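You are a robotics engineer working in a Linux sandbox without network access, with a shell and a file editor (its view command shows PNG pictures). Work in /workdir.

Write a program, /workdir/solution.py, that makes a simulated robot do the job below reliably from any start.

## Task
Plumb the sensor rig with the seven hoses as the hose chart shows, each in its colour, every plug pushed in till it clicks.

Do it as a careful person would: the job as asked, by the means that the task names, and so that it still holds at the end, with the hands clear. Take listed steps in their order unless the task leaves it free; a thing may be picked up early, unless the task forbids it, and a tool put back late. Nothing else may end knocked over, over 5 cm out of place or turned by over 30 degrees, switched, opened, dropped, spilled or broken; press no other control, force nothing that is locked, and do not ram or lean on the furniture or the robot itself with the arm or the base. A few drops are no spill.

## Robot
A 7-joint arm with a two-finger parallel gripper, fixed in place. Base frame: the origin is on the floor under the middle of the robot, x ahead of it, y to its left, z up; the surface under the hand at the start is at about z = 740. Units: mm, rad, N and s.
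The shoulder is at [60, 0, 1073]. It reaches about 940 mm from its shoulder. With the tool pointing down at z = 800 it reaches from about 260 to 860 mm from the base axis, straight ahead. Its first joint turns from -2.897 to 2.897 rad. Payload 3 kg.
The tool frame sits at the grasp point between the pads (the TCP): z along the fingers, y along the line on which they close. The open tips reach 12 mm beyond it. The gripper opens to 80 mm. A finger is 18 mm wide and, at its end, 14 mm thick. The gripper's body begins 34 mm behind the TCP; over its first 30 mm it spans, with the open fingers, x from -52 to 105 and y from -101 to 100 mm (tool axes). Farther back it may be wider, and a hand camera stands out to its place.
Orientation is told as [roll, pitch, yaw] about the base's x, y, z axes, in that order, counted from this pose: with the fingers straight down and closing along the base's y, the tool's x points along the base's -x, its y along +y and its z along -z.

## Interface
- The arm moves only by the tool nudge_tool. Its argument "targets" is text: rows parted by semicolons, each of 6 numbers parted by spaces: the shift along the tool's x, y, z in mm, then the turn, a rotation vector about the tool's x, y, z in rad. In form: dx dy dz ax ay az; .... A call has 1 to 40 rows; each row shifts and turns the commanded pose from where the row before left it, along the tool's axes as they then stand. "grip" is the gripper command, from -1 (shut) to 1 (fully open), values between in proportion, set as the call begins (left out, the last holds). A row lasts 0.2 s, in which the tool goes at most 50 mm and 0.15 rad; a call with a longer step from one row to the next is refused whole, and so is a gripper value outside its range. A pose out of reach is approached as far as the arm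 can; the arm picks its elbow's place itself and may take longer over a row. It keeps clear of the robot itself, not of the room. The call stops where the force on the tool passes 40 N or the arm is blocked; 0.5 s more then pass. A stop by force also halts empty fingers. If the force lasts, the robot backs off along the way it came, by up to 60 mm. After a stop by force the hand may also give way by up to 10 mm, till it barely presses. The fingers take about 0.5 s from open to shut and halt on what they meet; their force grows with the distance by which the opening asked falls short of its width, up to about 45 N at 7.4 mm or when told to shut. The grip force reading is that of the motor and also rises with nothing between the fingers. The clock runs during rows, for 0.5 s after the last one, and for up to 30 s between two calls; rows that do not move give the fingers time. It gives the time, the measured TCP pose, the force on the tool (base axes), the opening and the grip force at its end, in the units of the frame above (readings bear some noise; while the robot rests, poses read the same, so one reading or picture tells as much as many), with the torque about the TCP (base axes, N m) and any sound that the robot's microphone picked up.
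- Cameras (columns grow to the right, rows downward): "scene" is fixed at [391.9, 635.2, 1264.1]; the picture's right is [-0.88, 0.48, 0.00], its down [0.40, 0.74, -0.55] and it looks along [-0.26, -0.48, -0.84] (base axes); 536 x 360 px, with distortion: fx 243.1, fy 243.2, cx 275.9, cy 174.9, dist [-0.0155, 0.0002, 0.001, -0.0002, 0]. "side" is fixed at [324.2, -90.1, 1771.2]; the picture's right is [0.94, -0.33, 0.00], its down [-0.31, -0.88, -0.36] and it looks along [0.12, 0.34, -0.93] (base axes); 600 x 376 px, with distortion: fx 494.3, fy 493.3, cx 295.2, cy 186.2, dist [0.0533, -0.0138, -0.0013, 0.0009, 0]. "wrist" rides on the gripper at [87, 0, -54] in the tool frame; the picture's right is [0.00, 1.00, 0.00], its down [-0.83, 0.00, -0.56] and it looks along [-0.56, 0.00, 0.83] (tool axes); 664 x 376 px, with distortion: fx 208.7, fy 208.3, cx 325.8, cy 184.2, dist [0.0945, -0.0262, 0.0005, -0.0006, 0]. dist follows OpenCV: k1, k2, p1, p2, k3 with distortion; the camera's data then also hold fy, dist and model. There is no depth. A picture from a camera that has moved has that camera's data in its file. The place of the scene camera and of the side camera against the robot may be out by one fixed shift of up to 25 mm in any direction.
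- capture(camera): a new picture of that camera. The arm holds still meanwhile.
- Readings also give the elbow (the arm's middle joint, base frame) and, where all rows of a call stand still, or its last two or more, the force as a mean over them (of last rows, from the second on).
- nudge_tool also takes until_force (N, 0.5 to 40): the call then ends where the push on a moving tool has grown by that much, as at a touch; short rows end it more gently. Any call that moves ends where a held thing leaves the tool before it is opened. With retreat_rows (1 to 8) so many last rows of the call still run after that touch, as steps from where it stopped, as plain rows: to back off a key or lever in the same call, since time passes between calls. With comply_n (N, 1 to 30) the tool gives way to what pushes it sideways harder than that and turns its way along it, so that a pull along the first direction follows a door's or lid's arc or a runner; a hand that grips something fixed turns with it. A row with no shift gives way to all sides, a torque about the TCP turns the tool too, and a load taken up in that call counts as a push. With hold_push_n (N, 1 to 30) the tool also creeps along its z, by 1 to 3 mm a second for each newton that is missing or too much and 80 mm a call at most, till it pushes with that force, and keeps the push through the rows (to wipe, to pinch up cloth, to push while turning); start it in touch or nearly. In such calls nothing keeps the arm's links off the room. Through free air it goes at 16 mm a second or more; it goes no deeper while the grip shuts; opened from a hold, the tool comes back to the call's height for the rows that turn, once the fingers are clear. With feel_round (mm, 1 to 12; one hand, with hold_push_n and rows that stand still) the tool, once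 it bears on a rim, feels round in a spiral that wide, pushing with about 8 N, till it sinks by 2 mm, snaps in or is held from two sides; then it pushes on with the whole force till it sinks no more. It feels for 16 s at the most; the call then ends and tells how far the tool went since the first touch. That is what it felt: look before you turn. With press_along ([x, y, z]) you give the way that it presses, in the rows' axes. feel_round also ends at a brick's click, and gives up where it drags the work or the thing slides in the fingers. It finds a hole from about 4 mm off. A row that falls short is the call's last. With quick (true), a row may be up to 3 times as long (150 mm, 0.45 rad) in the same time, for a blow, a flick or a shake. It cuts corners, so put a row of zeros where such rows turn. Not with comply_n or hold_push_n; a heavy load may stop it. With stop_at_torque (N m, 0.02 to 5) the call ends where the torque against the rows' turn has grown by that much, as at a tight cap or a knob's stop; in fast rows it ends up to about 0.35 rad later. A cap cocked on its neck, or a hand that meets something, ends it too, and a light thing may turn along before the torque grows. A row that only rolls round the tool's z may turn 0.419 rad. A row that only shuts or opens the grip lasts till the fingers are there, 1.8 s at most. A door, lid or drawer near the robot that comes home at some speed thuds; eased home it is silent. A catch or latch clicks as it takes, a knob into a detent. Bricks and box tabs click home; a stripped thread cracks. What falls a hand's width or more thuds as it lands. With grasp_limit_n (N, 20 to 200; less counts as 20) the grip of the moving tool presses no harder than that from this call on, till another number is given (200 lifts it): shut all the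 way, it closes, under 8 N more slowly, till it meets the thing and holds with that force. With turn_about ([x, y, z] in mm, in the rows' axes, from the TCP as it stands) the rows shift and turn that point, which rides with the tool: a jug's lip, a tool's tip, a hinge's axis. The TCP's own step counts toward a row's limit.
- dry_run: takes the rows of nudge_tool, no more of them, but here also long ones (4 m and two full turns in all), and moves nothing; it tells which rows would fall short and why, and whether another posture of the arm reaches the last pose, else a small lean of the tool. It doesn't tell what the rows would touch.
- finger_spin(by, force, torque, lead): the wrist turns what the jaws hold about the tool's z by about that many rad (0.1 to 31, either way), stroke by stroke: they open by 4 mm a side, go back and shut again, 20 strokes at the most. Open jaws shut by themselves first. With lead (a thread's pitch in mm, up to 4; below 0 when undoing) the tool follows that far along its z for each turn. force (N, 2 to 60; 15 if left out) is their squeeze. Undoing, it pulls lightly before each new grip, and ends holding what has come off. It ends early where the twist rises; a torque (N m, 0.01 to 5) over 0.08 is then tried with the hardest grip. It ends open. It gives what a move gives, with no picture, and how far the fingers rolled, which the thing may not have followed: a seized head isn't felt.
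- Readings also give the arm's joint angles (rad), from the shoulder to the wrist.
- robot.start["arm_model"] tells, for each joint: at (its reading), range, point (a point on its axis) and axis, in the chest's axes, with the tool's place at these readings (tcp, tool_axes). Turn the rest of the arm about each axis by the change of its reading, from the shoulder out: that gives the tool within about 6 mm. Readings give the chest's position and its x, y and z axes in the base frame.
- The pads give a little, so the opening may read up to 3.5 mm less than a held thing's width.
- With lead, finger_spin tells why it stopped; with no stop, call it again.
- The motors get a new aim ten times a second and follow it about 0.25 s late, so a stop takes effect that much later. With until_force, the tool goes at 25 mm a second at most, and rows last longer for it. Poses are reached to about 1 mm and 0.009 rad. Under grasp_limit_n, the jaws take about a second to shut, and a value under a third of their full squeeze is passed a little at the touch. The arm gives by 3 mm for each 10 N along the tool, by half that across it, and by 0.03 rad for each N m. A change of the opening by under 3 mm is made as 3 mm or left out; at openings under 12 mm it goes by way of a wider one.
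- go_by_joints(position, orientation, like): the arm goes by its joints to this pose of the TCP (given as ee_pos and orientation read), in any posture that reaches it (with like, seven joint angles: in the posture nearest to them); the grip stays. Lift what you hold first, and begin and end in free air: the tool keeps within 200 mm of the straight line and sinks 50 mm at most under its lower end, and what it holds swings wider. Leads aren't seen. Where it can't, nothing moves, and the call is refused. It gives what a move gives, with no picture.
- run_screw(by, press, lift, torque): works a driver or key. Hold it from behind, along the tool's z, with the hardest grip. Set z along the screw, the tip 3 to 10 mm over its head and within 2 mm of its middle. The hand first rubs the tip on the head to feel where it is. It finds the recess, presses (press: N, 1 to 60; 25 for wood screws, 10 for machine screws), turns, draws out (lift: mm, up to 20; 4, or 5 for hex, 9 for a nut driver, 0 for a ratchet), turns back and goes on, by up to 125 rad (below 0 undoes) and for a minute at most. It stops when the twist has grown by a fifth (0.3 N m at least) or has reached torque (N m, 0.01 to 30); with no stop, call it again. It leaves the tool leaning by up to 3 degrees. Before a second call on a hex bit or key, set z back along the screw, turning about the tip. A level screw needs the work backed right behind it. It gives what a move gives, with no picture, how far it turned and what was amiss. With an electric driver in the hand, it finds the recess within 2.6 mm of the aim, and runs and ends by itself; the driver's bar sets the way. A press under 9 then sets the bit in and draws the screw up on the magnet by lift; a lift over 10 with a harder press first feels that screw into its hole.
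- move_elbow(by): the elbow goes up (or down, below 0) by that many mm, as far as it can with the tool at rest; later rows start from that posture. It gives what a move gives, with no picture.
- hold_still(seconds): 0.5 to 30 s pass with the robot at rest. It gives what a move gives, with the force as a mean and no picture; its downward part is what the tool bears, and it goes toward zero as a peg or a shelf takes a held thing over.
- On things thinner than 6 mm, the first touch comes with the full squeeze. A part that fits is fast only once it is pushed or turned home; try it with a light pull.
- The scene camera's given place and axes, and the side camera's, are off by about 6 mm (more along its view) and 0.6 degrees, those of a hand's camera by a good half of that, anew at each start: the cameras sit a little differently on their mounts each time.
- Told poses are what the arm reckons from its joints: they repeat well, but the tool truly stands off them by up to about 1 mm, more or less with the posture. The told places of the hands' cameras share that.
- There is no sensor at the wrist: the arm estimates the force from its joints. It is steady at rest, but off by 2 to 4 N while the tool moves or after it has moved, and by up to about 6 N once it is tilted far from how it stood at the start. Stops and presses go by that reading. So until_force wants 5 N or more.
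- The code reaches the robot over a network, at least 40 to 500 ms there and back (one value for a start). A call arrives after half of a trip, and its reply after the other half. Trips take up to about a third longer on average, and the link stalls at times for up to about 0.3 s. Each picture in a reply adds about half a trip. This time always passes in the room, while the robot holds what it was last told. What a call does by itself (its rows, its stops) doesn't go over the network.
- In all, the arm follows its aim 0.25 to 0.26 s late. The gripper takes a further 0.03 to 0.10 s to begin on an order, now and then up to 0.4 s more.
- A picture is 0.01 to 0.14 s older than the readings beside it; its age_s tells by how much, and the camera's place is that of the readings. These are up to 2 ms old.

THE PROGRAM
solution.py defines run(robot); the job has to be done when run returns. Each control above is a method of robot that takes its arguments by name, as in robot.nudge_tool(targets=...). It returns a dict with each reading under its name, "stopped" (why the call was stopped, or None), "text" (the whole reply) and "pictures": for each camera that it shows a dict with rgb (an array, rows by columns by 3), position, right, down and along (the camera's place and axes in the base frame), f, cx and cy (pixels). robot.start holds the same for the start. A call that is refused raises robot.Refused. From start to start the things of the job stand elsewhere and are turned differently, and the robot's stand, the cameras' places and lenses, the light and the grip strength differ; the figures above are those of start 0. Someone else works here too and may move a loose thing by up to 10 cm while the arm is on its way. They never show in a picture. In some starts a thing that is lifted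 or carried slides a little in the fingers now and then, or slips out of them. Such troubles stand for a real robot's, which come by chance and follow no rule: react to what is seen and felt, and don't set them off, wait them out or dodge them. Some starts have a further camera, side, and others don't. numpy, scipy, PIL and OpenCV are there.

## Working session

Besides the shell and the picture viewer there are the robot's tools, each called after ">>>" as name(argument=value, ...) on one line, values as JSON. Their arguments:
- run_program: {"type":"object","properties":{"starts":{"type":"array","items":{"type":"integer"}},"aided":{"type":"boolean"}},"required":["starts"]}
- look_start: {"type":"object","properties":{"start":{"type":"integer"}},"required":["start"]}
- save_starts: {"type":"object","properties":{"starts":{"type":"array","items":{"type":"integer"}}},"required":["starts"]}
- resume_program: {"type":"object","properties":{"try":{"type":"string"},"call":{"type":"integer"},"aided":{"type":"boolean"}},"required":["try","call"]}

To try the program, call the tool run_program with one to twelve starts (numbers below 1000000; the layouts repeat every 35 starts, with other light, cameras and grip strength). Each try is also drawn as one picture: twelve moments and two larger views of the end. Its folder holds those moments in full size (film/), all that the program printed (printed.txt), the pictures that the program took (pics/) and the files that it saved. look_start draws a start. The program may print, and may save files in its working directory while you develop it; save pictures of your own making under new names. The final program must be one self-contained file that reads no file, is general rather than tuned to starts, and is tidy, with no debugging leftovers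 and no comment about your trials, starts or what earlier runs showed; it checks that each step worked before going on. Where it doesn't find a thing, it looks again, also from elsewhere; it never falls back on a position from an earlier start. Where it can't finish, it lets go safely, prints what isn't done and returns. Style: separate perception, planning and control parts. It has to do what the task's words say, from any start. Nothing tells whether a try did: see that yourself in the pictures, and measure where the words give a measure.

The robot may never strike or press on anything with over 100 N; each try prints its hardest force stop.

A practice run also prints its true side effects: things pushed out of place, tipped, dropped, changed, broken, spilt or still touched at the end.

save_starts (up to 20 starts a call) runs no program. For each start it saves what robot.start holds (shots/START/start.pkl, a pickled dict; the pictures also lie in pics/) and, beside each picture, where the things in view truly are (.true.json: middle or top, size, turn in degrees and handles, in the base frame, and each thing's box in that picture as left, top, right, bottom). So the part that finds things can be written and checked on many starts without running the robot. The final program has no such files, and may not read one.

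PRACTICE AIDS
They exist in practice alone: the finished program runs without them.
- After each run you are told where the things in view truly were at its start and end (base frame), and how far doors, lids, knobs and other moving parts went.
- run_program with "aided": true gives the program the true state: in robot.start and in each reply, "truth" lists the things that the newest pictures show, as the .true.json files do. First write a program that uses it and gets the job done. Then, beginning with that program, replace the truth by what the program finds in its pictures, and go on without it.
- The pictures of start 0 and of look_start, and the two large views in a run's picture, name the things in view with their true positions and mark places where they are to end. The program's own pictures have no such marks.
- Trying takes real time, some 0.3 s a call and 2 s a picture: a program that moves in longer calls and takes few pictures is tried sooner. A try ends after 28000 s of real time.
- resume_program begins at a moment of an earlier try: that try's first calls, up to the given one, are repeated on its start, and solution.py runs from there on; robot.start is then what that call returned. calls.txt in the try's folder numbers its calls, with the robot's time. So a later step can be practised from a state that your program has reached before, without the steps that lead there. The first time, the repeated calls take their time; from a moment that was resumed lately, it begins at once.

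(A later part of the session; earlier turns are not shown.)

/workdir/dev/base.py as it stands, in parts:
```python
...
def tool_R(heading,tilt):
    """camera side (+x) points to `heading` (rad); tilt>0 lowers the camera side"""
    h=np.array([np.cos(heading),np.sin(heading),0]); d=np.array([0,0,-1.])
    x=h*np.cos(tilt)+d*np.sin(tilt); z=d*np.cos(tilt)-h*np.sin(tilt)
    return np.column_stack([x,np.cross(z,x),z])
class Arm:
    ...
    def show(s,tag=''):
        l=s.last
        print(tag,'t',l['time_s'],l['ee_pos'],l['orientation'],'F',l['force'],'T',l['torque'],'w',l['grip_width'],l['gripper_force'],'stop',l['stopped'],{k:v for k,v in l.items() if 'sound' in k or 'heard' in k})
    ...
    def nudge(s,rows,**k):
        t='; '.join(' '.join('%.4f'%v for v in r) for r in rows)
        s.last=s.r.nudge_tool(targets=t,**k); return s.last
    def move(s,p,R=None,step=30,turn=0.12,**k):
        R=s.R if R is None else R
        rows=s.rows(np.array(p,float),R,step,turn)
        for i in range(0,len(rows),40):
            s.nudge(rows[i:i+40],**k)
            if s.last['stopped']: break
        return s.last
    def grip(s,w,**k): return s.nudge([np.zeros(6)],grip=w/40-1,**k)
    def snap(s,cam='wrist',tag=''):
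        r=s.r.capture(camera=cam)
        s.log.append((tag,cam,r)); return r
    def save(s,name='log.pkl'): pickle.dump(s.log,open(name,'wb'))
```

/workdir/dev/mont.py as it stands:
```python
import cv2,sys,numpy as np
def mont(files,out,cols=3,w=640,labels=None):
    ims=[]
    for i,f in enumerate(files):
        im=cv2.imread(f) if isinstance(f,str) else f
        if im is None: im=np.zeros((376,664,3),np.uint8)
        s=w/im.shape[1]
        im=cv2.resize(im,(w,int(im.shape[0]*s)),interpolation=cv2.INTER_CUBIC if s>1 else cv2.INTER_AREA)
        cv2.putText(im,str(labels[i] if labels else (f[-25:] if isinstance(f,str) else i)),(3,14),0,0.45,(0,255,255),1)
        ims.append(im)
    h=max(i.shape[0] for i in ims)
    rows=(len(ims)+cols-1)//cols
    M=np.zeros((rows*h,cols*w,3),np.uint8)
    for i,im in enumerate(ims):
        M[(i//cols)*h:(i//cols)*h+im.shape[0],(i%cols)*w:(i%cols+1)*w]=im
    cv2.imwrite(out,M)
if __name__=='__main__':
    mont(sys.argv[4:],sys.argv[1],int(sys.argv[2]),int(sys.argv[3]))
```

```bash
cd /workdir; d=runs/004_start0; head -40 $d/printed.txt | cut -c1-260; ls $d/pics/*.png | tr '\n' ' '; w=($(ls $d/pics/*wrist.png)); s=($(ls $d/pics/*scene.png)); python3 dev/mont.py view/a.png 3 620 ${w[1]} ${w[3]} ${w[6]} ${w[7]} ${w[8]} ${w[10]} ${s[2]} ${s[5]} ${s[7]}
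```

```text
above t 5.9 [363.2, 339.1, 883.3] [0.007, 0.869, 2.362] F [-1.5, -1.9, -1.2] T [0.15, 0.03, 0.26] w 29.8 0.1 stop None {}
near t 7.3 [363.8, 339.8, 787.4] [0.001, 0.878, 2.351] F [-1.3, -3.4, 1.4] T [0.4, 0.14, 0.25] w 29.8 0.1 stop None {}
  truth [('red hose', [288.0, 388.0, 751.0], None, None), ('red hose plug', [340.0, 309.0, 754.0], 45.0, 90), ('red hose plug', [367.0, 336.0, 754.0], -135.0, 90)]
low t 8.3 [363.7, 339.5, 768.1] [-0.014, 0.874, 2.349] F [0.0, -0.9, -1.8] T [0.02, 0.08, -0.01] w 29.8 0.0 stop None {}
touch t 9.9 [364.1, 339.8, 763.0] [0.002, 0.867, 2.361] F [-0.5, -1.0, -0.8] T [0.03, 0.08, 0.13] w 29.8 0.0 stop stopped in row 5: the force on the tool changed by as much as was asked; the commanded pose now lies on the row's line, as far along as the tool g
time_s: 9.9
ee_pos: [364.1, 339.8, 763.0]
orientation: [0.002, 0.867, 2.361]
force: [-0.5, -1.0, -0.8]
torque: [0.03, 0.08, 0.13]
grip_width: 29.8
gripper_force: 0.0
joint angles: [1.093, 0.567, -0.009, 2.244, -1.044, 0.998, -0.382]
elbow: [171.0, 212.1, 1295.0]
joints allow a turn about the tool's z of: [3.316, -3.316]
chest position: [-0.2, 0.2, 1073.1]
chest axes: [[1.0, 0.0, 0.0], [0.0, 1.0, 0.0], [0.0, 0.0, 1.0]]
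stopped in row 5: the force on the tool changed by as much as was asked; the commanded pose now lies on the row's line, as far along as the tool got
off t 10.6 [364.3, 339.9, 764.0] [-0.002, 0.876, 2.349] F [-0.4, -0.6, -0.9] T [0.11, 0.09, 0.03] w 29.8 0.0 stop None {}
  truth [('red hose', [290.0, 389.0, 751.0], None, None), ('red hose plug', [341.0, 310.0, 754.0], 43.0, 90), ('red hose plug', [368.0, 337.0, 755.0], -136.0, 90)]
shut t 11.7 [364.3, 339.9, 763.9] [-0.002, 0.876, 2.351] F [-0.5, -0.7, -0.8] T [0.11, 0.1, 0.04] w 11.5 44.6 stop None {}
  truth [('red hose', [289.0, 388.0, 751.0], None, None), ('red hose plug', [341.0, 310.0, 755.0], 43.0, 90), ('red hose plug', [368.0, 337.0, 755.0], -152.0, 90)]
in hand [-5.02411853  0.84740021  8.96472735] [ 0.64022036 -0.00365811  0.7681826 ]
lift t 12.8 [364.0, 339.0, 823.7] [0.0, 0.876, 2.349] F [-0.2, -3.0, -0.9] T [0.24, 0.1, 0.13] w 11.5 45.1 stop None {}
  truth [('red hose', [296.0, 391.0, 773.0], None, None), ('red hose plug', [339.0, 307.0, 755.0], 44.0, 90), ('red hose plug', [368.0, 336.0, 814.0], -151.0, 90)]
  truth [('red hose', [403.0, 369.0, 792.0], None, None), ('red hose plug', [345.0, 289.0, 755.0], -19.0, 89), ('red hose plug', [461.0, 290.0, 846.0], -164.0, 89)]
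turned t 18.1 [481.8, 267.2, 873.8] [-0.007, -0.702, 2.358] F [0.8, -1.7, -0.6] T [-0.03, 0.12, -0.05] w 11.5 44.8 stop None {}
  truth [('red hose', [397.0, 307.0, 884.0], None, None), ('red hose plug', [345.0, 272.0, 767.0], 47.0, 25), ('red hose plug', [474.0, 274.0, 868.0], 136.0, 0)]
turned t 21.1 [470.2, 264.0, 871.1] [-0.005, -0.692, 1.093] F [2.4, -2.8, 0.5] T [0.29, 0.08, 0.46] w 11.3 44.4 stop None {}
hover t 22.1 [470.7, 264.6, 826.9] [0.003, -0.7, 1.087] F [1.1, -3.0, 0.0] T [0.33, 0.07, 0.31] w 11.3 44.7 stop None {}
  truth [('red hose', [437.0, 336.0, 833.0], None, None), ('red hose plug', [357.0, 282.0, 759.0], -14.0, 63), ('red hose plug', [474.0, 274.0, 821.0], 64.0, 0)]
push t 23.6 [470.6, 264.5, 824.2] [0.002, -0.7, 1.089] F [1.0, -2.0, 0.0] T [0.12, 0.0, 0.29] w 11.3 44.9 stop None {}
   tip [0.  0.3 1.8]
push t 24.7 [470.7, 264.3, 822.0] [0.002, -0.7, 1.089] F [1.6, -1.5, 0.4] T [0.16, 0.05, 0.26] w 11.3 45.4 stop None {}
   tip [ 0.1  0.1 -0.4]
push t 25.9 [470.0, 265.1, 819.7] [0.005, -0.702, 1.087] F [-1.1, -2.0, 1.3] T [0.49, -0.03, 0.38] w 11.5 45.1 stop None {}
   tip [-0.6  0.9 -2.7]
push t 27.1 [469.8, 265.1, 818.5] [0.005, -0.702, 1.089] F [-3.1, -2.1, 4.8] T [0.48, -0.09, 0.25] w 11.5 45.3 stop None {}
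   tip [-0.8  0.9 -3.9]
push t 28.2 [470.0, 264.9, 817.2] [0.005, -0.703, 1.089] F [-3.9, -2.2, 8.4] T [0.55, -0.06, 0.3] w 11.5 45.3 stop None {}
runs/004_start0/pics/000_scene.png runs/004_start0/pics/000_side.png runs/004_start0/pics/000_wrist.png runs/004_start0/pics/005_wrist.png runs/004_start0/pics/006_scene.png runs/004_start0/pics/010_wrist.png runs/004_start0/pics/012_wrist.png runs/004_start0/pics/015_wrist.png runs/004_start0/pics/016_scene.png runs/004_start0/pics/018_wrist.png runs/004_start0/pics/019_scene.png runs/004_start0/pics/021_wrist.png runs/004_start0/pics/022_scene.png runs/004_start0/pics/023_side.png runs/004_start0/pics/026_wrist.png runs/004_start0/pics/027_scene.png runs/004_start0/pics/028_side.png runs/004_start0/pics/038_wrist.png runs/004_start0/pics/039_scene.png runs/004_start0/pics/040_side.png runs/004_start0/pics/044_wrist.png runs/004_start0/pics/045_scene.png runs/004_start0/pics/046_side.png runs/004_start0/pics/048_wrist.png 
```

View /workdir/view/a.png

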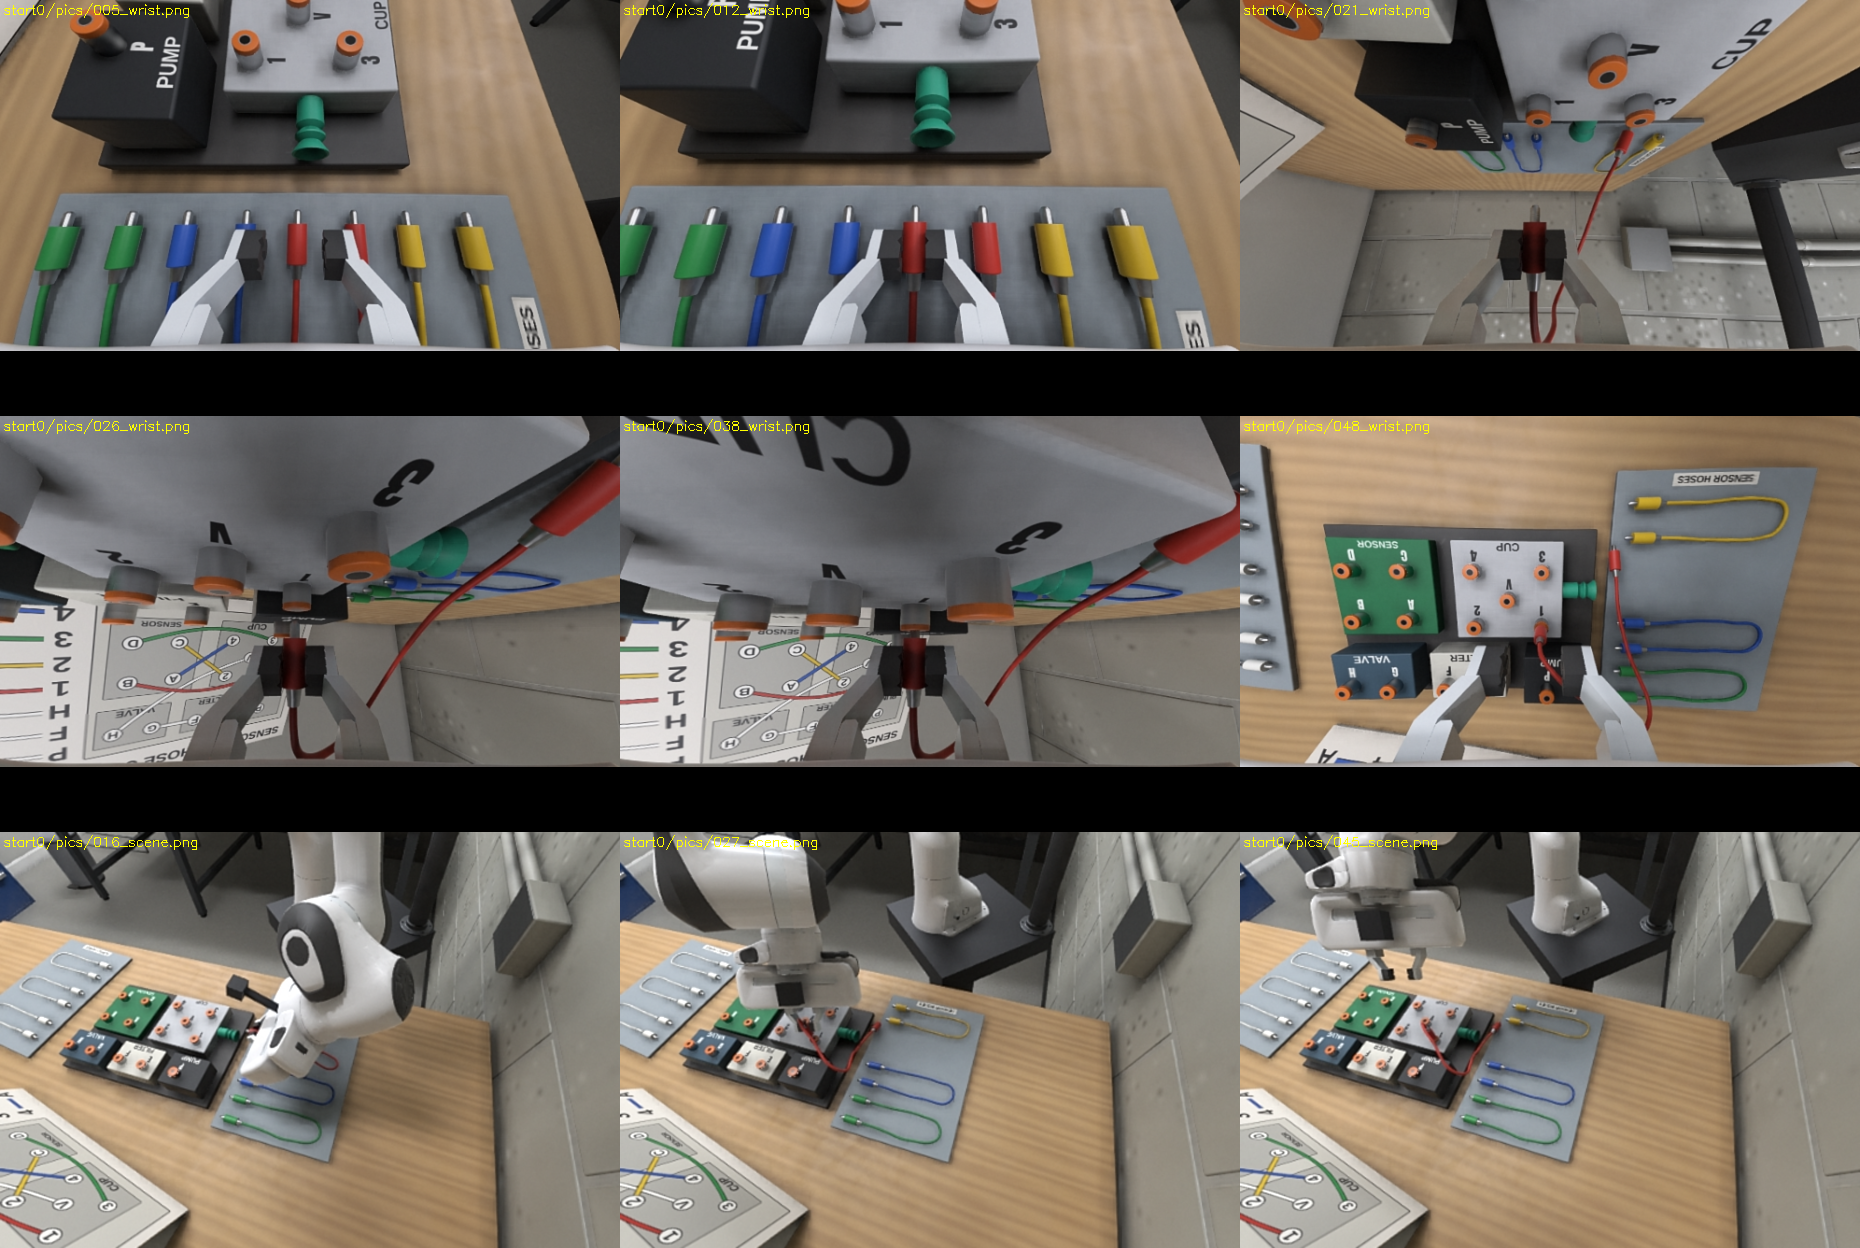

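```bash
cd /workdir; sed -n 28,42p runs/004_start0/calls.txt; cat > dev/e3.py <<'E'
UP=np.array([0,0,1.])
def run(robot):
    a=Arm(robot)
    print(robot.start['text'])
    d=a.R.T@-UP
    for i in range(8):
        a.nudge([np.r_[d*1.5,0,0,0],np.zeros(6),np.zeros(6)]); a.show('push')
        if 'click' in a.last['text'] or a.last['stopped']: print(a.last['text']); print(a.last.keys()); break
    r=a.snap('wrist'); print([(t['name'],t['centre'],t.get('yaw'),t.get('tilt'),t.get('foot_top_z')) for t in r['truth'] if 'red' in t['name']])
    a.grip(28); a.show('open')
    a.move(a.p-a.R[:,2]*30+UP*10); a.move(a.p+UP*130)
    spot=np.array([210,560,740.])
    h=np.radians(-110)
    a.move(spot+UP*160,tool_R(h,0)); a.grip(13)
    for deg in (0,10,20,25,30,35,40,50,60):
        R=tool_R(h,np.radians(deg)); a.move(spot+UP*110,R)
        a.move(spot+UP*(12+max(0,105*np.sin(np.radians(deg))-34*np.cos(np.radians(deg)))+8),R)
        a.move(spot+UP*5,R,step=2.5,until_force=7); a.show('tilt %d'%deg)
        a.move(a.p+UP*60)
    h=np.radians(70); spot=np.array([260,620,740.])
    a.move(spot+UP*160,tool_R(np.radians(-110),0))
    a.move(spot+UP*160,tool_R(np.radians(-45),0))
    h=np.radians(-10); spot=np.array([330,640,740.])
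    a.move(spot+UP*160,tool_R(h,0))
    for deg in (30,45,50,55,60,65,70,75,80):
        R=tool_R(h,-np.radians(deg)); a.move(spot+UP*100,R)
        a.move(spot+UP*(20 if deg<55 else 50 if deg<70 else 70),R,until_force=7)
        a.move(spot+UP*5,R,step=2.5,until_force=7); a.show('tilt -%d'%deg)
        a.move(a.p+UP*60)
    c=robot.start['pictures'].get('scene') if robot.start.get('pictures') else None
    cp=np.array([391.9,635.2,1264.1]); al=np.array([-0.2617,-0.4792,-0.8378]); rt=np.array([-0.8777,0.4793,0]); dn=np.cross(al,rt)
    a.move(spot+UP*200,tool_R(h,0)); a.grip(30)
    R=np.column_stack([-rt,np.cross(dn*-1*-1,-rt),dn])
    R=tool_R(np.arctan2(-rt[1],-rt[0]),0); 
    a.move(cp+al*330+UP*0,R); a.snap('scene'); a.show('look')
    R=Rot.from_rotvec(rt*0.7).as_matrix()@R
    if R[:,2]@al>0.5: R=Rot.from_rotvec(-rt*1.4).as_matrix()@R
    a.move(cp+al*330+dn*40,R); a.snap('scene'); a.show('look')
    a.save()
E
cat dev/base.py dev/e3.py > solution.py
```

```text
28 24.7 s nudge_tool
29 25.9 s nudge_tool
30 27.1 s nudge_tool
31 28.2 s nudge_tool
32 29.4 s nudge_tool
33 30.6 s nudge_tool
34 31.8 s nudge_tool
35 32.0 s capture
36 32.1 s capture
37 32.2 s capture
38 34.0 s nudge_tool
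39 35.0 s nudge_tool
40 36.5 s nudge_tool
41 36.6 s capture
42 36.7 s capture
```

>>> resume_program(try="runs/004_start0", call=34, aided=true)

```text
start 0: the program ran to its end; ended at 171 s after 97 calls; force stops 0; side effects: none; picture: runs/005_start0/film.png
truly, at the start (base frame, mm): red hose middle [288.0, 388.0, 751.0]; red hose plug middle [340.0, 309.0, 754.0], turned 45.0 degrees; red hose plug middle [367.0, 336.0, 754.0], turned -135.0 degrees; white hose middle [829.0, -22.0, 751.0]; white hose plug middle [756.0, 37.0, 754.0], turned -140.0 degrees; white hose plug middle [785.0, 61.0, 754.0], turned 39.0 degrees; white hose middle [759.0, -79.0, 751.0]; white hose plug middle [686.0, -20.0, 754.0], turned -140.0 degrees; white hose plug middle [716.0, 4.0, 754.0], turned 39.0 degrees; white hose middle [690.0, -136.0, 751.0]; white hose plug middle [617.0, -77.0, 754.0], turned -140.0 degrees; white hose plug middle [646.0, -53.0, 754.0], turned 39.0 degrees; yellow hose middle [237.0, 336.0, 751.0]; yellow hose plug middle [289.0, 258.0, 754.0], turned -133.0 degrees; yellow hose plug middle [316.0, 285.0, 754.0], turned -134.0 degrees; green hose middle [390.0, 489.0, 751.0]
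truly, at the end (base frame, mm): red hose middle [440.0, 338.0, 823.0]; red hose plug middle [358.0, 283.0, 758.0], turned -19.0 degrees; red hose plug middle [474.0, 274.0, 805.0], turned 64.0 degrees; white hose middle [829.0, -22.0, 751.0]; white hose plug middle [756.0, 37.0, 754.0], turned -140.0 degrees; white hose plug middle [785.0, 61.0, 754.0], turned 39.0 degrees; white hose middle [759.0, -79.0, 751.0]; white hose plug middle [686.0, -20.0, 754.0], turned -140.0 degrees; white hose plug middle [716.0, 4.0, 754.0], turned 39.0 degrees; white hose middle [690.0, -136.0, 751.0]; white hose plug middle [617.0, -77.0, 754.0], turned -140.0 degrees; white hose plug middle [646.0, -53.0, 754.0], turned 39.0 degrees; yellow hose middle [238.0, 337.0, 751.0]; yellow hose plug middle [290.0, 259.0, 754.0], turned -130.0 degrees; yellow hose plug middle [317.0, 286.0, 754.0], turned 43.0 degrees; green hose middle [391.0, 490.0, 751.0]
ne {}
tilt 60 t 97.4 [209.9, 563.4, 895.9] [-0.009, -0.815, 1.224] F [0.0, -1.6, -0.3] T [0.2, -0.09, 0.13] w 12.6 0.1 stop None {}
tilt -30 t 111.7 [330.3, 639.3, 755.5] [0.005, 0.525, 2.972] F [-0.7, -3.8, 1.1] T [0.43, 0.02, 0.29] w 12.6 0.0 stop stopped in row 4: the force on the tool changed by as much as was asked; the commanded pose now lies on the row's line, as far along as the tool got {}
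tilt -45 t 119.2 [329.4, 640.6, 755.1] [-0.002, 0.786, 2.964] F [-0.1, -4.0, 1.3] T [0.49, 0.12, 0.29] w 12.6 0.3 stop stopped in row 5: the force on the tool changed by as much as was asked; the commanded pose now lies on the row's line, as far along as the tool got {}
tilt -50 t 126.5 [330.1, 640.9, 754.9] [0.0, 0.876, 2.967] F [-1.3, -1.6, -0.8] T [0.35, -0.1, 0.31] w 12.6 0.2 stop stopped in row 5: the force on the tool changed by as much as was asked; the commanded pose now lies on the row's line, as far along as the tool got {}
tilt -55 t 134.8 [329.1, 640.3, 757.0] [0.002, 0.955, 2.972] F [-1.3, -4.6, 2.7] T [0.5, 0.2, 0.5] w 12.6 0.2 stop stopped in row 16: the force on the tool changed by as much as was asked; the commanded pose now lies on the row's line, as far along as the tool got {}
tilt -60 t 140.1 [330.6, 641.0, 802.3] [-0.002, 1.049, 2.962] F [-1.1, -1.8, -0.7] T [0.34, -0.07, 0.31] w 12.6 0.1 stop stopped in row 3: the arm was blocked; the commanded pose is now the measured one {}
tilt -65 t 146.8 [336.7, 635.9, 802.8] [0.005, 1.129, 2.965] F [0.9, -3.1, 0.2] T [0.36, 0.2, 0.31] w 12.6 0.0 stop stopped in row 5: the arm was blocked; the commanded pose is now the measured one {}
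tilt -70 t 151.1 [344.0, 635.3, 847.4] [-0.028, 1.179, 2.919] F [1.0, -2.9, -1.4] T [0.34, 0.1, 0.4] w 12.6 0.0 stop stopped in row 4: the arm was blocked; the commanded pose is now the measured one {}
tilt -75 t 155.4 [347.0, 635.2, 896.8] [-0.047, 1.197, 2.89] F [0.2, -5.2, -0.2] T [0.42, 0.15, 0.7] w 12.6 0.1 stop stopped in row 5: the arm was blocked (hand on something outside); the commanded pose is now the measured one {}
tilt -80 t 162.0 [352.4, 629.2, 879.8] [-0.061, 1.316, 2.882] F [1.5, -2.6, 0.3] T [0.32, 0.25, 0.39] w 12.6 0.2 stop stopped in row 4: the arm was blocked; the commanded pose is now the measured one {}
look t 168.5 [306.5, 477.2, 988.6] [0.005, 0.007, 2.641] F [-1.4, -0.4, -0.2] T [-0.03, -0.02, -0.1] w 29.4 0.0 stop None {}
look t 170.7 [321.0, 507.1, 965.2] [-0.697, -0.009, 2.65] F [0.6, -2.5, -2.3] T [0.36, -0.1, 0.25] w 29.4 0.0 stop None {}
```

```bash
cd /workdir; d=runs/005_start0; sed -n '13,45p' $d/printed.txt | cut -c1-200; python3 - <<'E'
import cv2,glob,numpy as np
fs=sorted(glob.glob('/workdir/runs/005_start0/pics/*scene.png'))[-2:]
cv2.imwrite('/workdir/view/a.png',np.hstack([cv2.resize(cv2.imread(f)[:260,130:430],None,fx=3,fy=3,interpolation=cv2.INTER_CUBIC) for f in fs]))
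E
```

```text
chest axes: [[1.0, 0.0, 0.0005], [0.0, 1.0, 0.0002], [-0.0005, -0.0002, 1.0]]
push t 33.1 [470.1, 264.9, 812.4] [0.003, -0.708, 1.093] F [-6.0, -4.5, 18.2] T [0.58, -0.08, 0.34] w 11.5 45.2 stop None {}
push t 34.2 [469.8, 265.0, 810.7] [0.002, -0.708, 1.093] F [-6.0, -4.9, 19.9] T [0.54, -0.04, 0.37] w 11.5 45.8 stop None {'heard': 'snap'}
push t 35.4 [469.8, 265.0, 810.7] [0.002, -0.709, 1.094] F [-6.3, -4.9, 22.2] T [0.54, -0.04, 0.38] w 11.5 45.2 stop None {}
push t 36.6 [469.8, 265.0, 810.6] [0.0, -0.714, 1.094] F [-5.8, -3.3, 27.2] T [0.59, -0.06, 0.39] w 11.5 45.1 stop None {}
push t 37.8 [469.8, 265.2, 810.4] [0.0, -0.716, 1.094] F [-6.8, -3.5, 30.7] T [0.64, -0.14, 0.39] w 11.3 45.2 stop None {}
push t 38.9 [469.8, 265.2, 810.4] [0.0, -0.718, 1.095] F [-7.1, -3.4, 33.0] T [0.67, -0.14, 0.39] w 11.3 45.0 stop None {}
push t 40.1 [470.0, 265.2, 807.9] [-0.003, -0.719, 1.098] F [-6.9, -2.8, 31.6] T [0.71, -0.22, 0.43] w 11.5 44.9 stop None {}
push t 41.3 [469.9, 265.3, 807.2] [0.0, -0.719, 1.094] F [-7.1, -3.0, 33.2] T [0.72, -0.17, 0.39] w 11.5 45.3 stop None {}
[('red hose', [440.0, 338.0, 823.0], None, None, None), ('red hose plug', [358.0, 283.0, 758.0], -19.0, 68, [742.0, 774.0]), ('red hose plug', [474.0, 274.0, 805.0], 64.0, 0, [784.0, 826.0])]
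open t 43.2 [469.9, 265.3, 807.2] [0.0, -0.717, 1.094] F [0.3, -4.0, -0.2] T [0.41, -0.18, 0.3] w 27.5 0.1 stop None {}
tilt 0 t 54.1 [209.8, 560.7, 752.3] [0.002, -0.002, 1.215] F [-2.7, 0.1, 0.5] T [-0.15, -0.16, -0.06] w 12.6 0.1 stop stopped in row 6: the force on the tool changed by as much as was asked; the comma
tilt 10 t 58.7 [210.6, 560.2, 753.8] [-0.002, -0.171, 1.223] F [-0.2, -3.1, 1.4] T [0.3, -0.03, 0.08] w 12.6 0.0 stop stopped in row 5: the force on the tool changed by as much as was asked; the comma
tilt 20 t 63.6 [210.0, 559.6, 755.1] [0.0, -0.353, 1.222] F [0.9, 0.8, 1.0] T [-0.07, 0.06, 0.07] w 12.6 0.1 stop stopped in row 6: the force on the tool changed by as much as was asked; the commanded
tilt 25 t 69.6 [209.9, 558.8, 755.6] [-0.004, -0.433, 1.225] F [2.1, -1.1, 0.4] T [0.14, 0.06, 0.17] w 12.6 0.1 stop stopped in row 10: the force on the tool changed by as much as was asked; the comma
tilt 30 t 76.5 [209.5, 559.2, 755.6] [0.0, -0.523, 1.227] F [-0.3, -3.0, 0.2] T [0.26, -0.12, 0.11] w 12.6 0.1 stop stopped in row 14: the force on the tool changed by as much as was asked; the comman
tilt 35 t 83.4 [210.9, 558.9, 755.9] [-0.002, -0.61, 1.22] F [0.4, -1.7, 0.7] T [0.2, -0.06, 0.14] w 12.6 0.0 stop stopped in row 17: the force on the tool changed by as much as was asked; the command
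tilt 40 t 88.3 [209.4, 562.0, 797.3] [0.001, -0.689, 1.216] F [0.8, -2.6, -1.3] T [0.35, -0.13, 0.15] w 12.6 0.0 stop None {}
tilt 50 t 92.9 [210.2, 562.8, 851.6] [-0.005, -0.756, 1.222] F [0.3, -1.3, 0.2] T [0.16, -0.11, 0.22] w 12.6 0.1 stop None {}
tilt 60 t 97.4 [209.9, 563.4, 895.9] [-0.009, -0.815, 1.224] F [0.0, -1.6, -0.3] T [0.2, -0.09, 0.13] w 12.6 0.1 stop None {}
tilt -30 t 111.7 [330.3, 639.3, 755.5] [0.005, 0.525, 2.972] F [-0.7, -3.8, 1.1] T [0.43, 0.02, 0.29] w 12.6 0.0 stop stopped in row 4: the force on the tool changed by as much as was asked; the comma
tilt -45 t 119.2 [329.4, 640.6, 755.1] [-0.002, 0.786, 2.964] F [-0.1, -4.0, 1.3] T [0.49, 0.12, 0.29] w 12.6 0.3 stop stopped in row 5: the force on the tool changed by as much as was asked; the comm
tilt -50 t 126.5 [330.1, 640.9, 754.9] [0.0, 0.876, 2.967] F [-1.3, -1.6, -0.8] T [0.35, -0.1, 0.31] w 12.6 0.2 stop stopped in row 5: the force on the tool changed by as much as was asked; the comman
tilt -55 t 134.8 [329.1, 640.3, 757.0] [0.002, 0.955, 2.972] F [-1.3, -4.6, 2.7] T [0.5, 0.2, 0.5] w 12.6 0.2 stop stopped in row 16: the force on the tool changed by as much as was asked; the command
tilt -60 t 140.1 [330.6, 641.0, 802.3] [-0.002, 1.049, 2.962] F [-1.1, -1.8, -0.7] T [0.34, -0.07, 0.31] w 12.6 0.1 stop stopped in row 3: the arm was blocked; the commanded pose is now the measured o
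tilt -65 t 146.8 [336.7, 635.9, 802.8] [0.005, 1.129, 2.965] F [0.9, -3.1, 0.2] T [0.36, 0.2, 0.31] w 12.6 0.0 stop stopped in row 5: the arm was blocked; the commanded pose is now the measured one {}
tilt -70 t 151.1 [344.0, 635.3, 847.4] [-0.028, 1.179, 2.919] F [1.0, -2.9, -1.4] T [0.34, 0.1, 0.4] w 12.6 0.0 stop stopped in row 4: the arm was blocked; the commanded pose is now the measured one {
tilt -75 t 155.4 [347.0, 635.2, 896.8] [-0.047, 1.197, 2.89] F [0.2, -5.2, -0.2] T [0.42, 0.15, 0.7] w 12.6 0.1 stop stopped in row 5: the arm was blocked (hand on something outside); the commanded po
tilt -80 t 162.0 [352.4, 629.2, 879.8] [-0.061, 1.316, 2.882] F [1.5, -2.6, 0.3] T [0.32, 0.25, 0.39] w 12.6 0.2 stop stopped in row 4: the arm was blocked; the commanded pose is now the measured one 
look t 168.5 [306.5, 477.2, 988.6] [0.005, 0.007, 2.641] F [-1.4, -0.4, -0.2] T [-0.03, -0.02, -0.1] w 29.4 0.0 stop None {}
look t 170.7 [321.0, 507.1, 965.2] [-0.697, -0.009, 2.65] F [0.6, -2.5, -2.3] T [0.36, -0.1, 0.25] w 29.4 0.0 stop None {}
```

View /workdir/view/a.png

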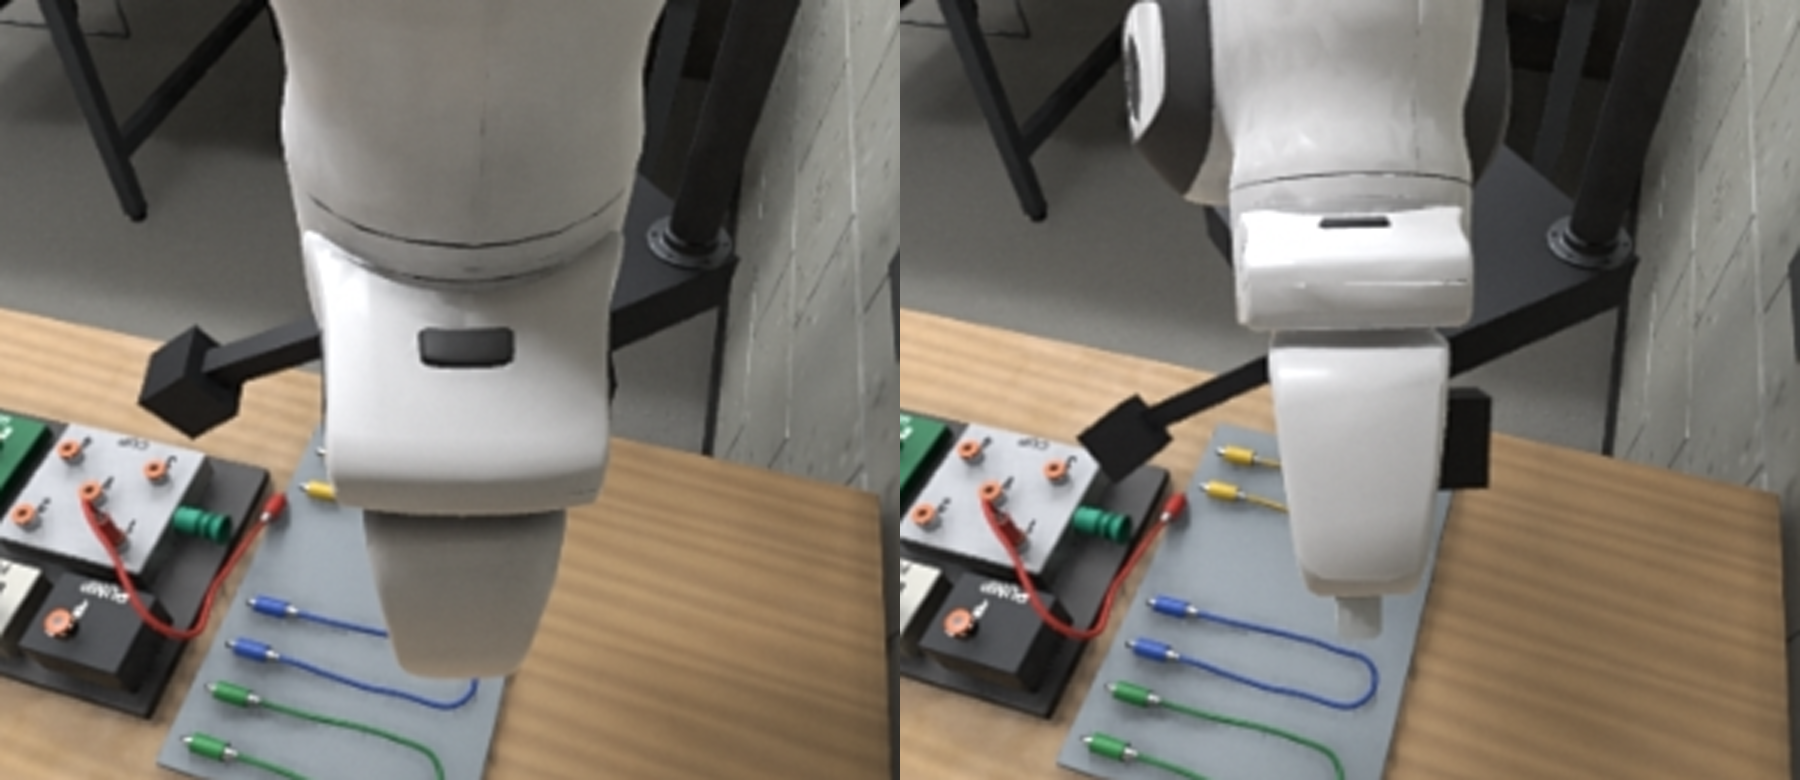

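```bash
cd /workdir; cat > dev/e4.py <<'E'
FW=np.radians(45.09); V=np.array([478.7,223.76,796.8])
fw=np.array([np.cos(FW),np.sin(FW),0]); lf=np.array([-fw[1],fw[0],0]); UP=np.array([0,0,1.])
PORTS={'1':(32,38,0),'2':(32,-38,0),'3':(-32,38,0),'4':(-32,-38,0),'V':(0,0,0),'A':(28.2,-119.3,-10.4),'B':(28.2,-175.5,-10.4),'C':(-30,-119.3,-10.4),'D':(-30,-175.5,-10.4)}
def port(n): f,l,z=PORTS[n]; return V+f*fw+l*lf+z*UP
def run(robot):
    a=Arm(robot)
    def look(tag,cams=('scene',),col='yellow'):
        for c in cams: r=a.snap(c,tag)
        print(tag,a.last['force'],[(t['name'][-4:],t['centre'],t.get('yaw'),t.get('tilt')) for t in r['truth'] if col in t['name']])
    h=np.radians(-44); ax=np.array([np.cos(h),np.sin(h),0]); th=np.radians(49)
    c=np.array([316,285,754.3])-ax*1.0
    R=tool_R(h,-th)
    tcp=c-ax*6+UP*9.3
    a.grip(28)
    a.move(tcp+UP*120,R); a.move(tcp+UP*15,R); a.move(tcp,R,step=5)
    a.grip(0); a.show('shut')
    g=a.R.T@(c-a.p); d=a.R.T@ax; tip=g+d*22
    a.move(a.p+UP*100); look('100')
    a.move(a.p+UP*80); look('180')
    a.move(a.p+UP*100); look('280')
    R2=tool_R(h,np.pi/2-th)
    a.move(a.p,R2); look('turned')
    a.move(a.p,R)
    a.move(a.p+lf*60)
    s=a.p
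    a.move(s-UP*100-lf*60); look('lower')
    a.move(s-UP*190-lf*170); look('lower')
    P=port('C')
    a.move(port('2')+UP*70-lf*30-R@tip); look('over')
    R2=tool_R(FW+np.pi,np.pi/2-th)
    P=port('2')
    a.move(P+UP*30-R2@tip,R2); look('turned')
    a.move(P+UP*3-R2@tip,R2)
    a.nudge([np.zeros(6)]*5,hold_push_n=30,feel_round=4,press_along=list(d)); print(a.last['text'])
    look('in')
    a.grip(28); a.show('open')
    a.move(a.p-a.R[:,2]*30+UP*10); a.move(a.p+UP*150-fw*40); look('end',('side','scene'))
    a.save()
E
cat dev/base.py dev/e4.py > solution.py
```

```text
(no output)
```

>>> run_program(starts=[0], aided=true)

```text
start 0: the program ran to its end; ended at 48 s after 31 calls; force stops 0; side effects: none; picture: runs/006_start0/film.png
truly, at the start (base frame, mm): red hose middle [288.0, 388.0, 751.0]; red hose plug middle [340.0, 309.0, 754.0], turned 45.0 degrees; red hose plug middle [367.0, 336.0, 754.0], turned -135.0 degrees; white hose middle [829.0, -22.0, 751.0]; white hose plug middle [756.0, 37.0, 754.0], turned -140.0 degrees; white hose plug middle [785.0, 61.0, 754.0], turned 39.0 degrees; white hose middle [759.0, -79.0, 751.0]; white hose plug middle [686.0, -20.0, 754.0], turned -140.0 degrees; white hose plug middle [716.0, 4.0, 754.0], turned 39.0 degrees; white hose middle [690.0, -136.0, 751.0]; white hose plug middle [617.0, -77.0, 754.0], turned -140.0 degrees; white hose plug middle [646.0, -53.0, 754.0], turned 39.0 degrees; yellow hose middle [237.0, 336.0, 751.0]; yellow hose plug middle [289.0, 258.0, 754.0], turned -133.0 degrees; yellow hose plug middle [316.0, 285.0, 754.0], turned -134.0 degrees; green hose middle [390.0, 489.0, 751.0]
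truly, at the end (base frame, mm): red hose middle [288.0, 388.0, 751.0]; red hose plug middle [341.0, 310.0, 754.0], turned 46.0 degrees; red hose plug middle [367.0, 336.0, 754.0], turned -135.0 degrees; white hose middle [829.0, -22.0, 751.0]; white hose plug middle [756.0, 37.0, 754.0], turned -140.0 degrees; white hose plug middle [785.0, 61.0, 754.0], turned 39.0 degrees; white hose middle [759.0, -79.0, 751.0]; white hose plug middle [686.0, -20.0, 754.0], turned -140.0 degrees; white hose plug middle [716.0, 4.0, 754.0], turned 39.0 degrees; white hose middle [690.0, -136.0, 751.0]; white hose plug middle [617.0, -77.0, 754.0], turned -140.0 degrees; white hose plug middle [646.0, -53.0, 754.0], turned 39.0 degrees; yellow hose middle [481.0, 292.0, 814.0]; yellow hose plug middle [365.0, 272.0, 753.0], turned -35.0 degrees; yellow hose plug middle [526.0, 222.0, 814.0], turned 79.0 degrees; green hose middle [390.0, 489.0, 751.0]
shut t 9.7 [311.0, 290.5, 764.4] [-0.009, 0.852, 2.367] F [0.0, -0.9, -0.9] T [0.11, 0.17, -0.01] w 11.5 45.0 stop None {}
100 [-1.8, -1.5, 1.1] [('hose', [245.0, 338.0, 800.0], None, None), ('plug', [288.0, 255.0, 756.0], 56.0, 80), ('plug', [315.0, 286.0, 854.0], -130.0, 90)]
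180 [-0.2, -1.9, 0.0] [('hose', [255.0, 333.0, 851.0], None, None), ('plug', [289.0, 253.0, 760.0], 52.0, 61), ('plug', [316.0, 286.0, 934.0], -117.0, 90)]
280 [1.0, -0.3, 0.4] [('hose', [278.0, 322.0, 916.0], None, None), ('plug', [279.0, 273.0, 767.0], -8.0, 23), ('plug', [316.0, 285.0, 1035.0], -105.0, 90)]
turned [1.2, 0.1, -1.9] [('hose', [272.0, 335.0, 968.0], None, None), ('plug', [257.0, 327.0, 810.0], -14.0, 3), ('plug', [303.0, 298.0, 1036.0], 137.0, 2)]
lower [-1.2, -1.0, 1.2] [('hose', [327.0, 335.0, 849.0], None, None), ('plug', [257.0, 320.0, 758.0], -80.0, 71), ('plug', [315.0, 286.0, 935.0], -105.0, 90)]
lower [-0.7, -2.4, 1.3] [('hose', [351.0, 271.0, 783.0], None, None), ('plug', [240.0, 314.0, 755.0], -111.0, 90), ('plug', [393.0, 208.0, 844.0], -107.0, 90)]
over [-1.8, -3.2, 0.9] [('hose', [410.0, 256.0, 798.0], None, None), ('plug', [263.0, 287.0, 757.0], -111.0, 79), ('plug', [535.0, 214.0, 867.0], -105.0, 90)]
turned [1.1, -3.7, -0.1] [('hose', [489.0, 280.0, 826.0], None, None), ('plug', [366.0, 273.0, 753.0], -57.0, 55), ('plug', [527.0, 221.0, 848.0], 46.0, 1)]
time_s: 44.2
ee_pos: [521.1, 211.8, 824.9]
orientation: [0.0, -0.714, 0.789]
force: [-0.6, -2.5, -0.5]
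mean force: [-0.4, -2.55, -0.6]
torque: [0.46, -0.24, 0.2]
grip_width: 11.3
gripper_force: 44.9
joint angles: [-0.4, 0.632, 0.688, 2.634, -0.11, -0.581, -0.609]
elbow: [300.0, -43.9, 1290.0]
out of reach, approached as far as the arm can: row 2, 3, 4, 5 (row 2: joint 6 at its end (1 is at the shoulder); short by 0.0 mm and 0.0 rad)
joints allow a turn about the tool's z of: [2.618, -3.142]
chest position: [-0.2, 0.2, 1073.1]
chest axes: [[1.0, 0.0, 0.0], [0.0, 1.0, 0.0], [0.0, 0.0, 1.0]]
in [-0.6, -2.5, -0.5] [('hose', [488.0, 285.0, 814.0], None, None), ('plug', [366.0, 272.0, 753.0], -51.0, 54), ('plug', [527.0, 220.0, 817.0], 46.0, 1)]
open t 45.4 [521.2, 212.1, 825.0] [0.009, -0.711, 0.786] F [0.6, -3.2, -0.4] T [0.35, -0.11, 0.26] w 28.3 0.0 stop None {}
end [-0.4, -4.3, 0.2] [('hose', [481.0, 292.0, 814.0], None, None), ('plug', [365.0, 272.0, 753.0], -35.0, 54), ('plug', [526.0, 222.0, 814.0], 79.0, 5)]
```

```bash
cd /workdir; python3 - <<'E'
import cv2,glob,numpy as np,sys
sys.path.insert(0,'dev'); from mont import mont
fs=sorted(glob.glob('/workdir/runs/006_start0/pics/*scene.png'))[1:]
mont([cv2.imread(f)[:280,60:380] for f in fs],'view/a.png',5,380)
E
```

```text
(no output)
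```

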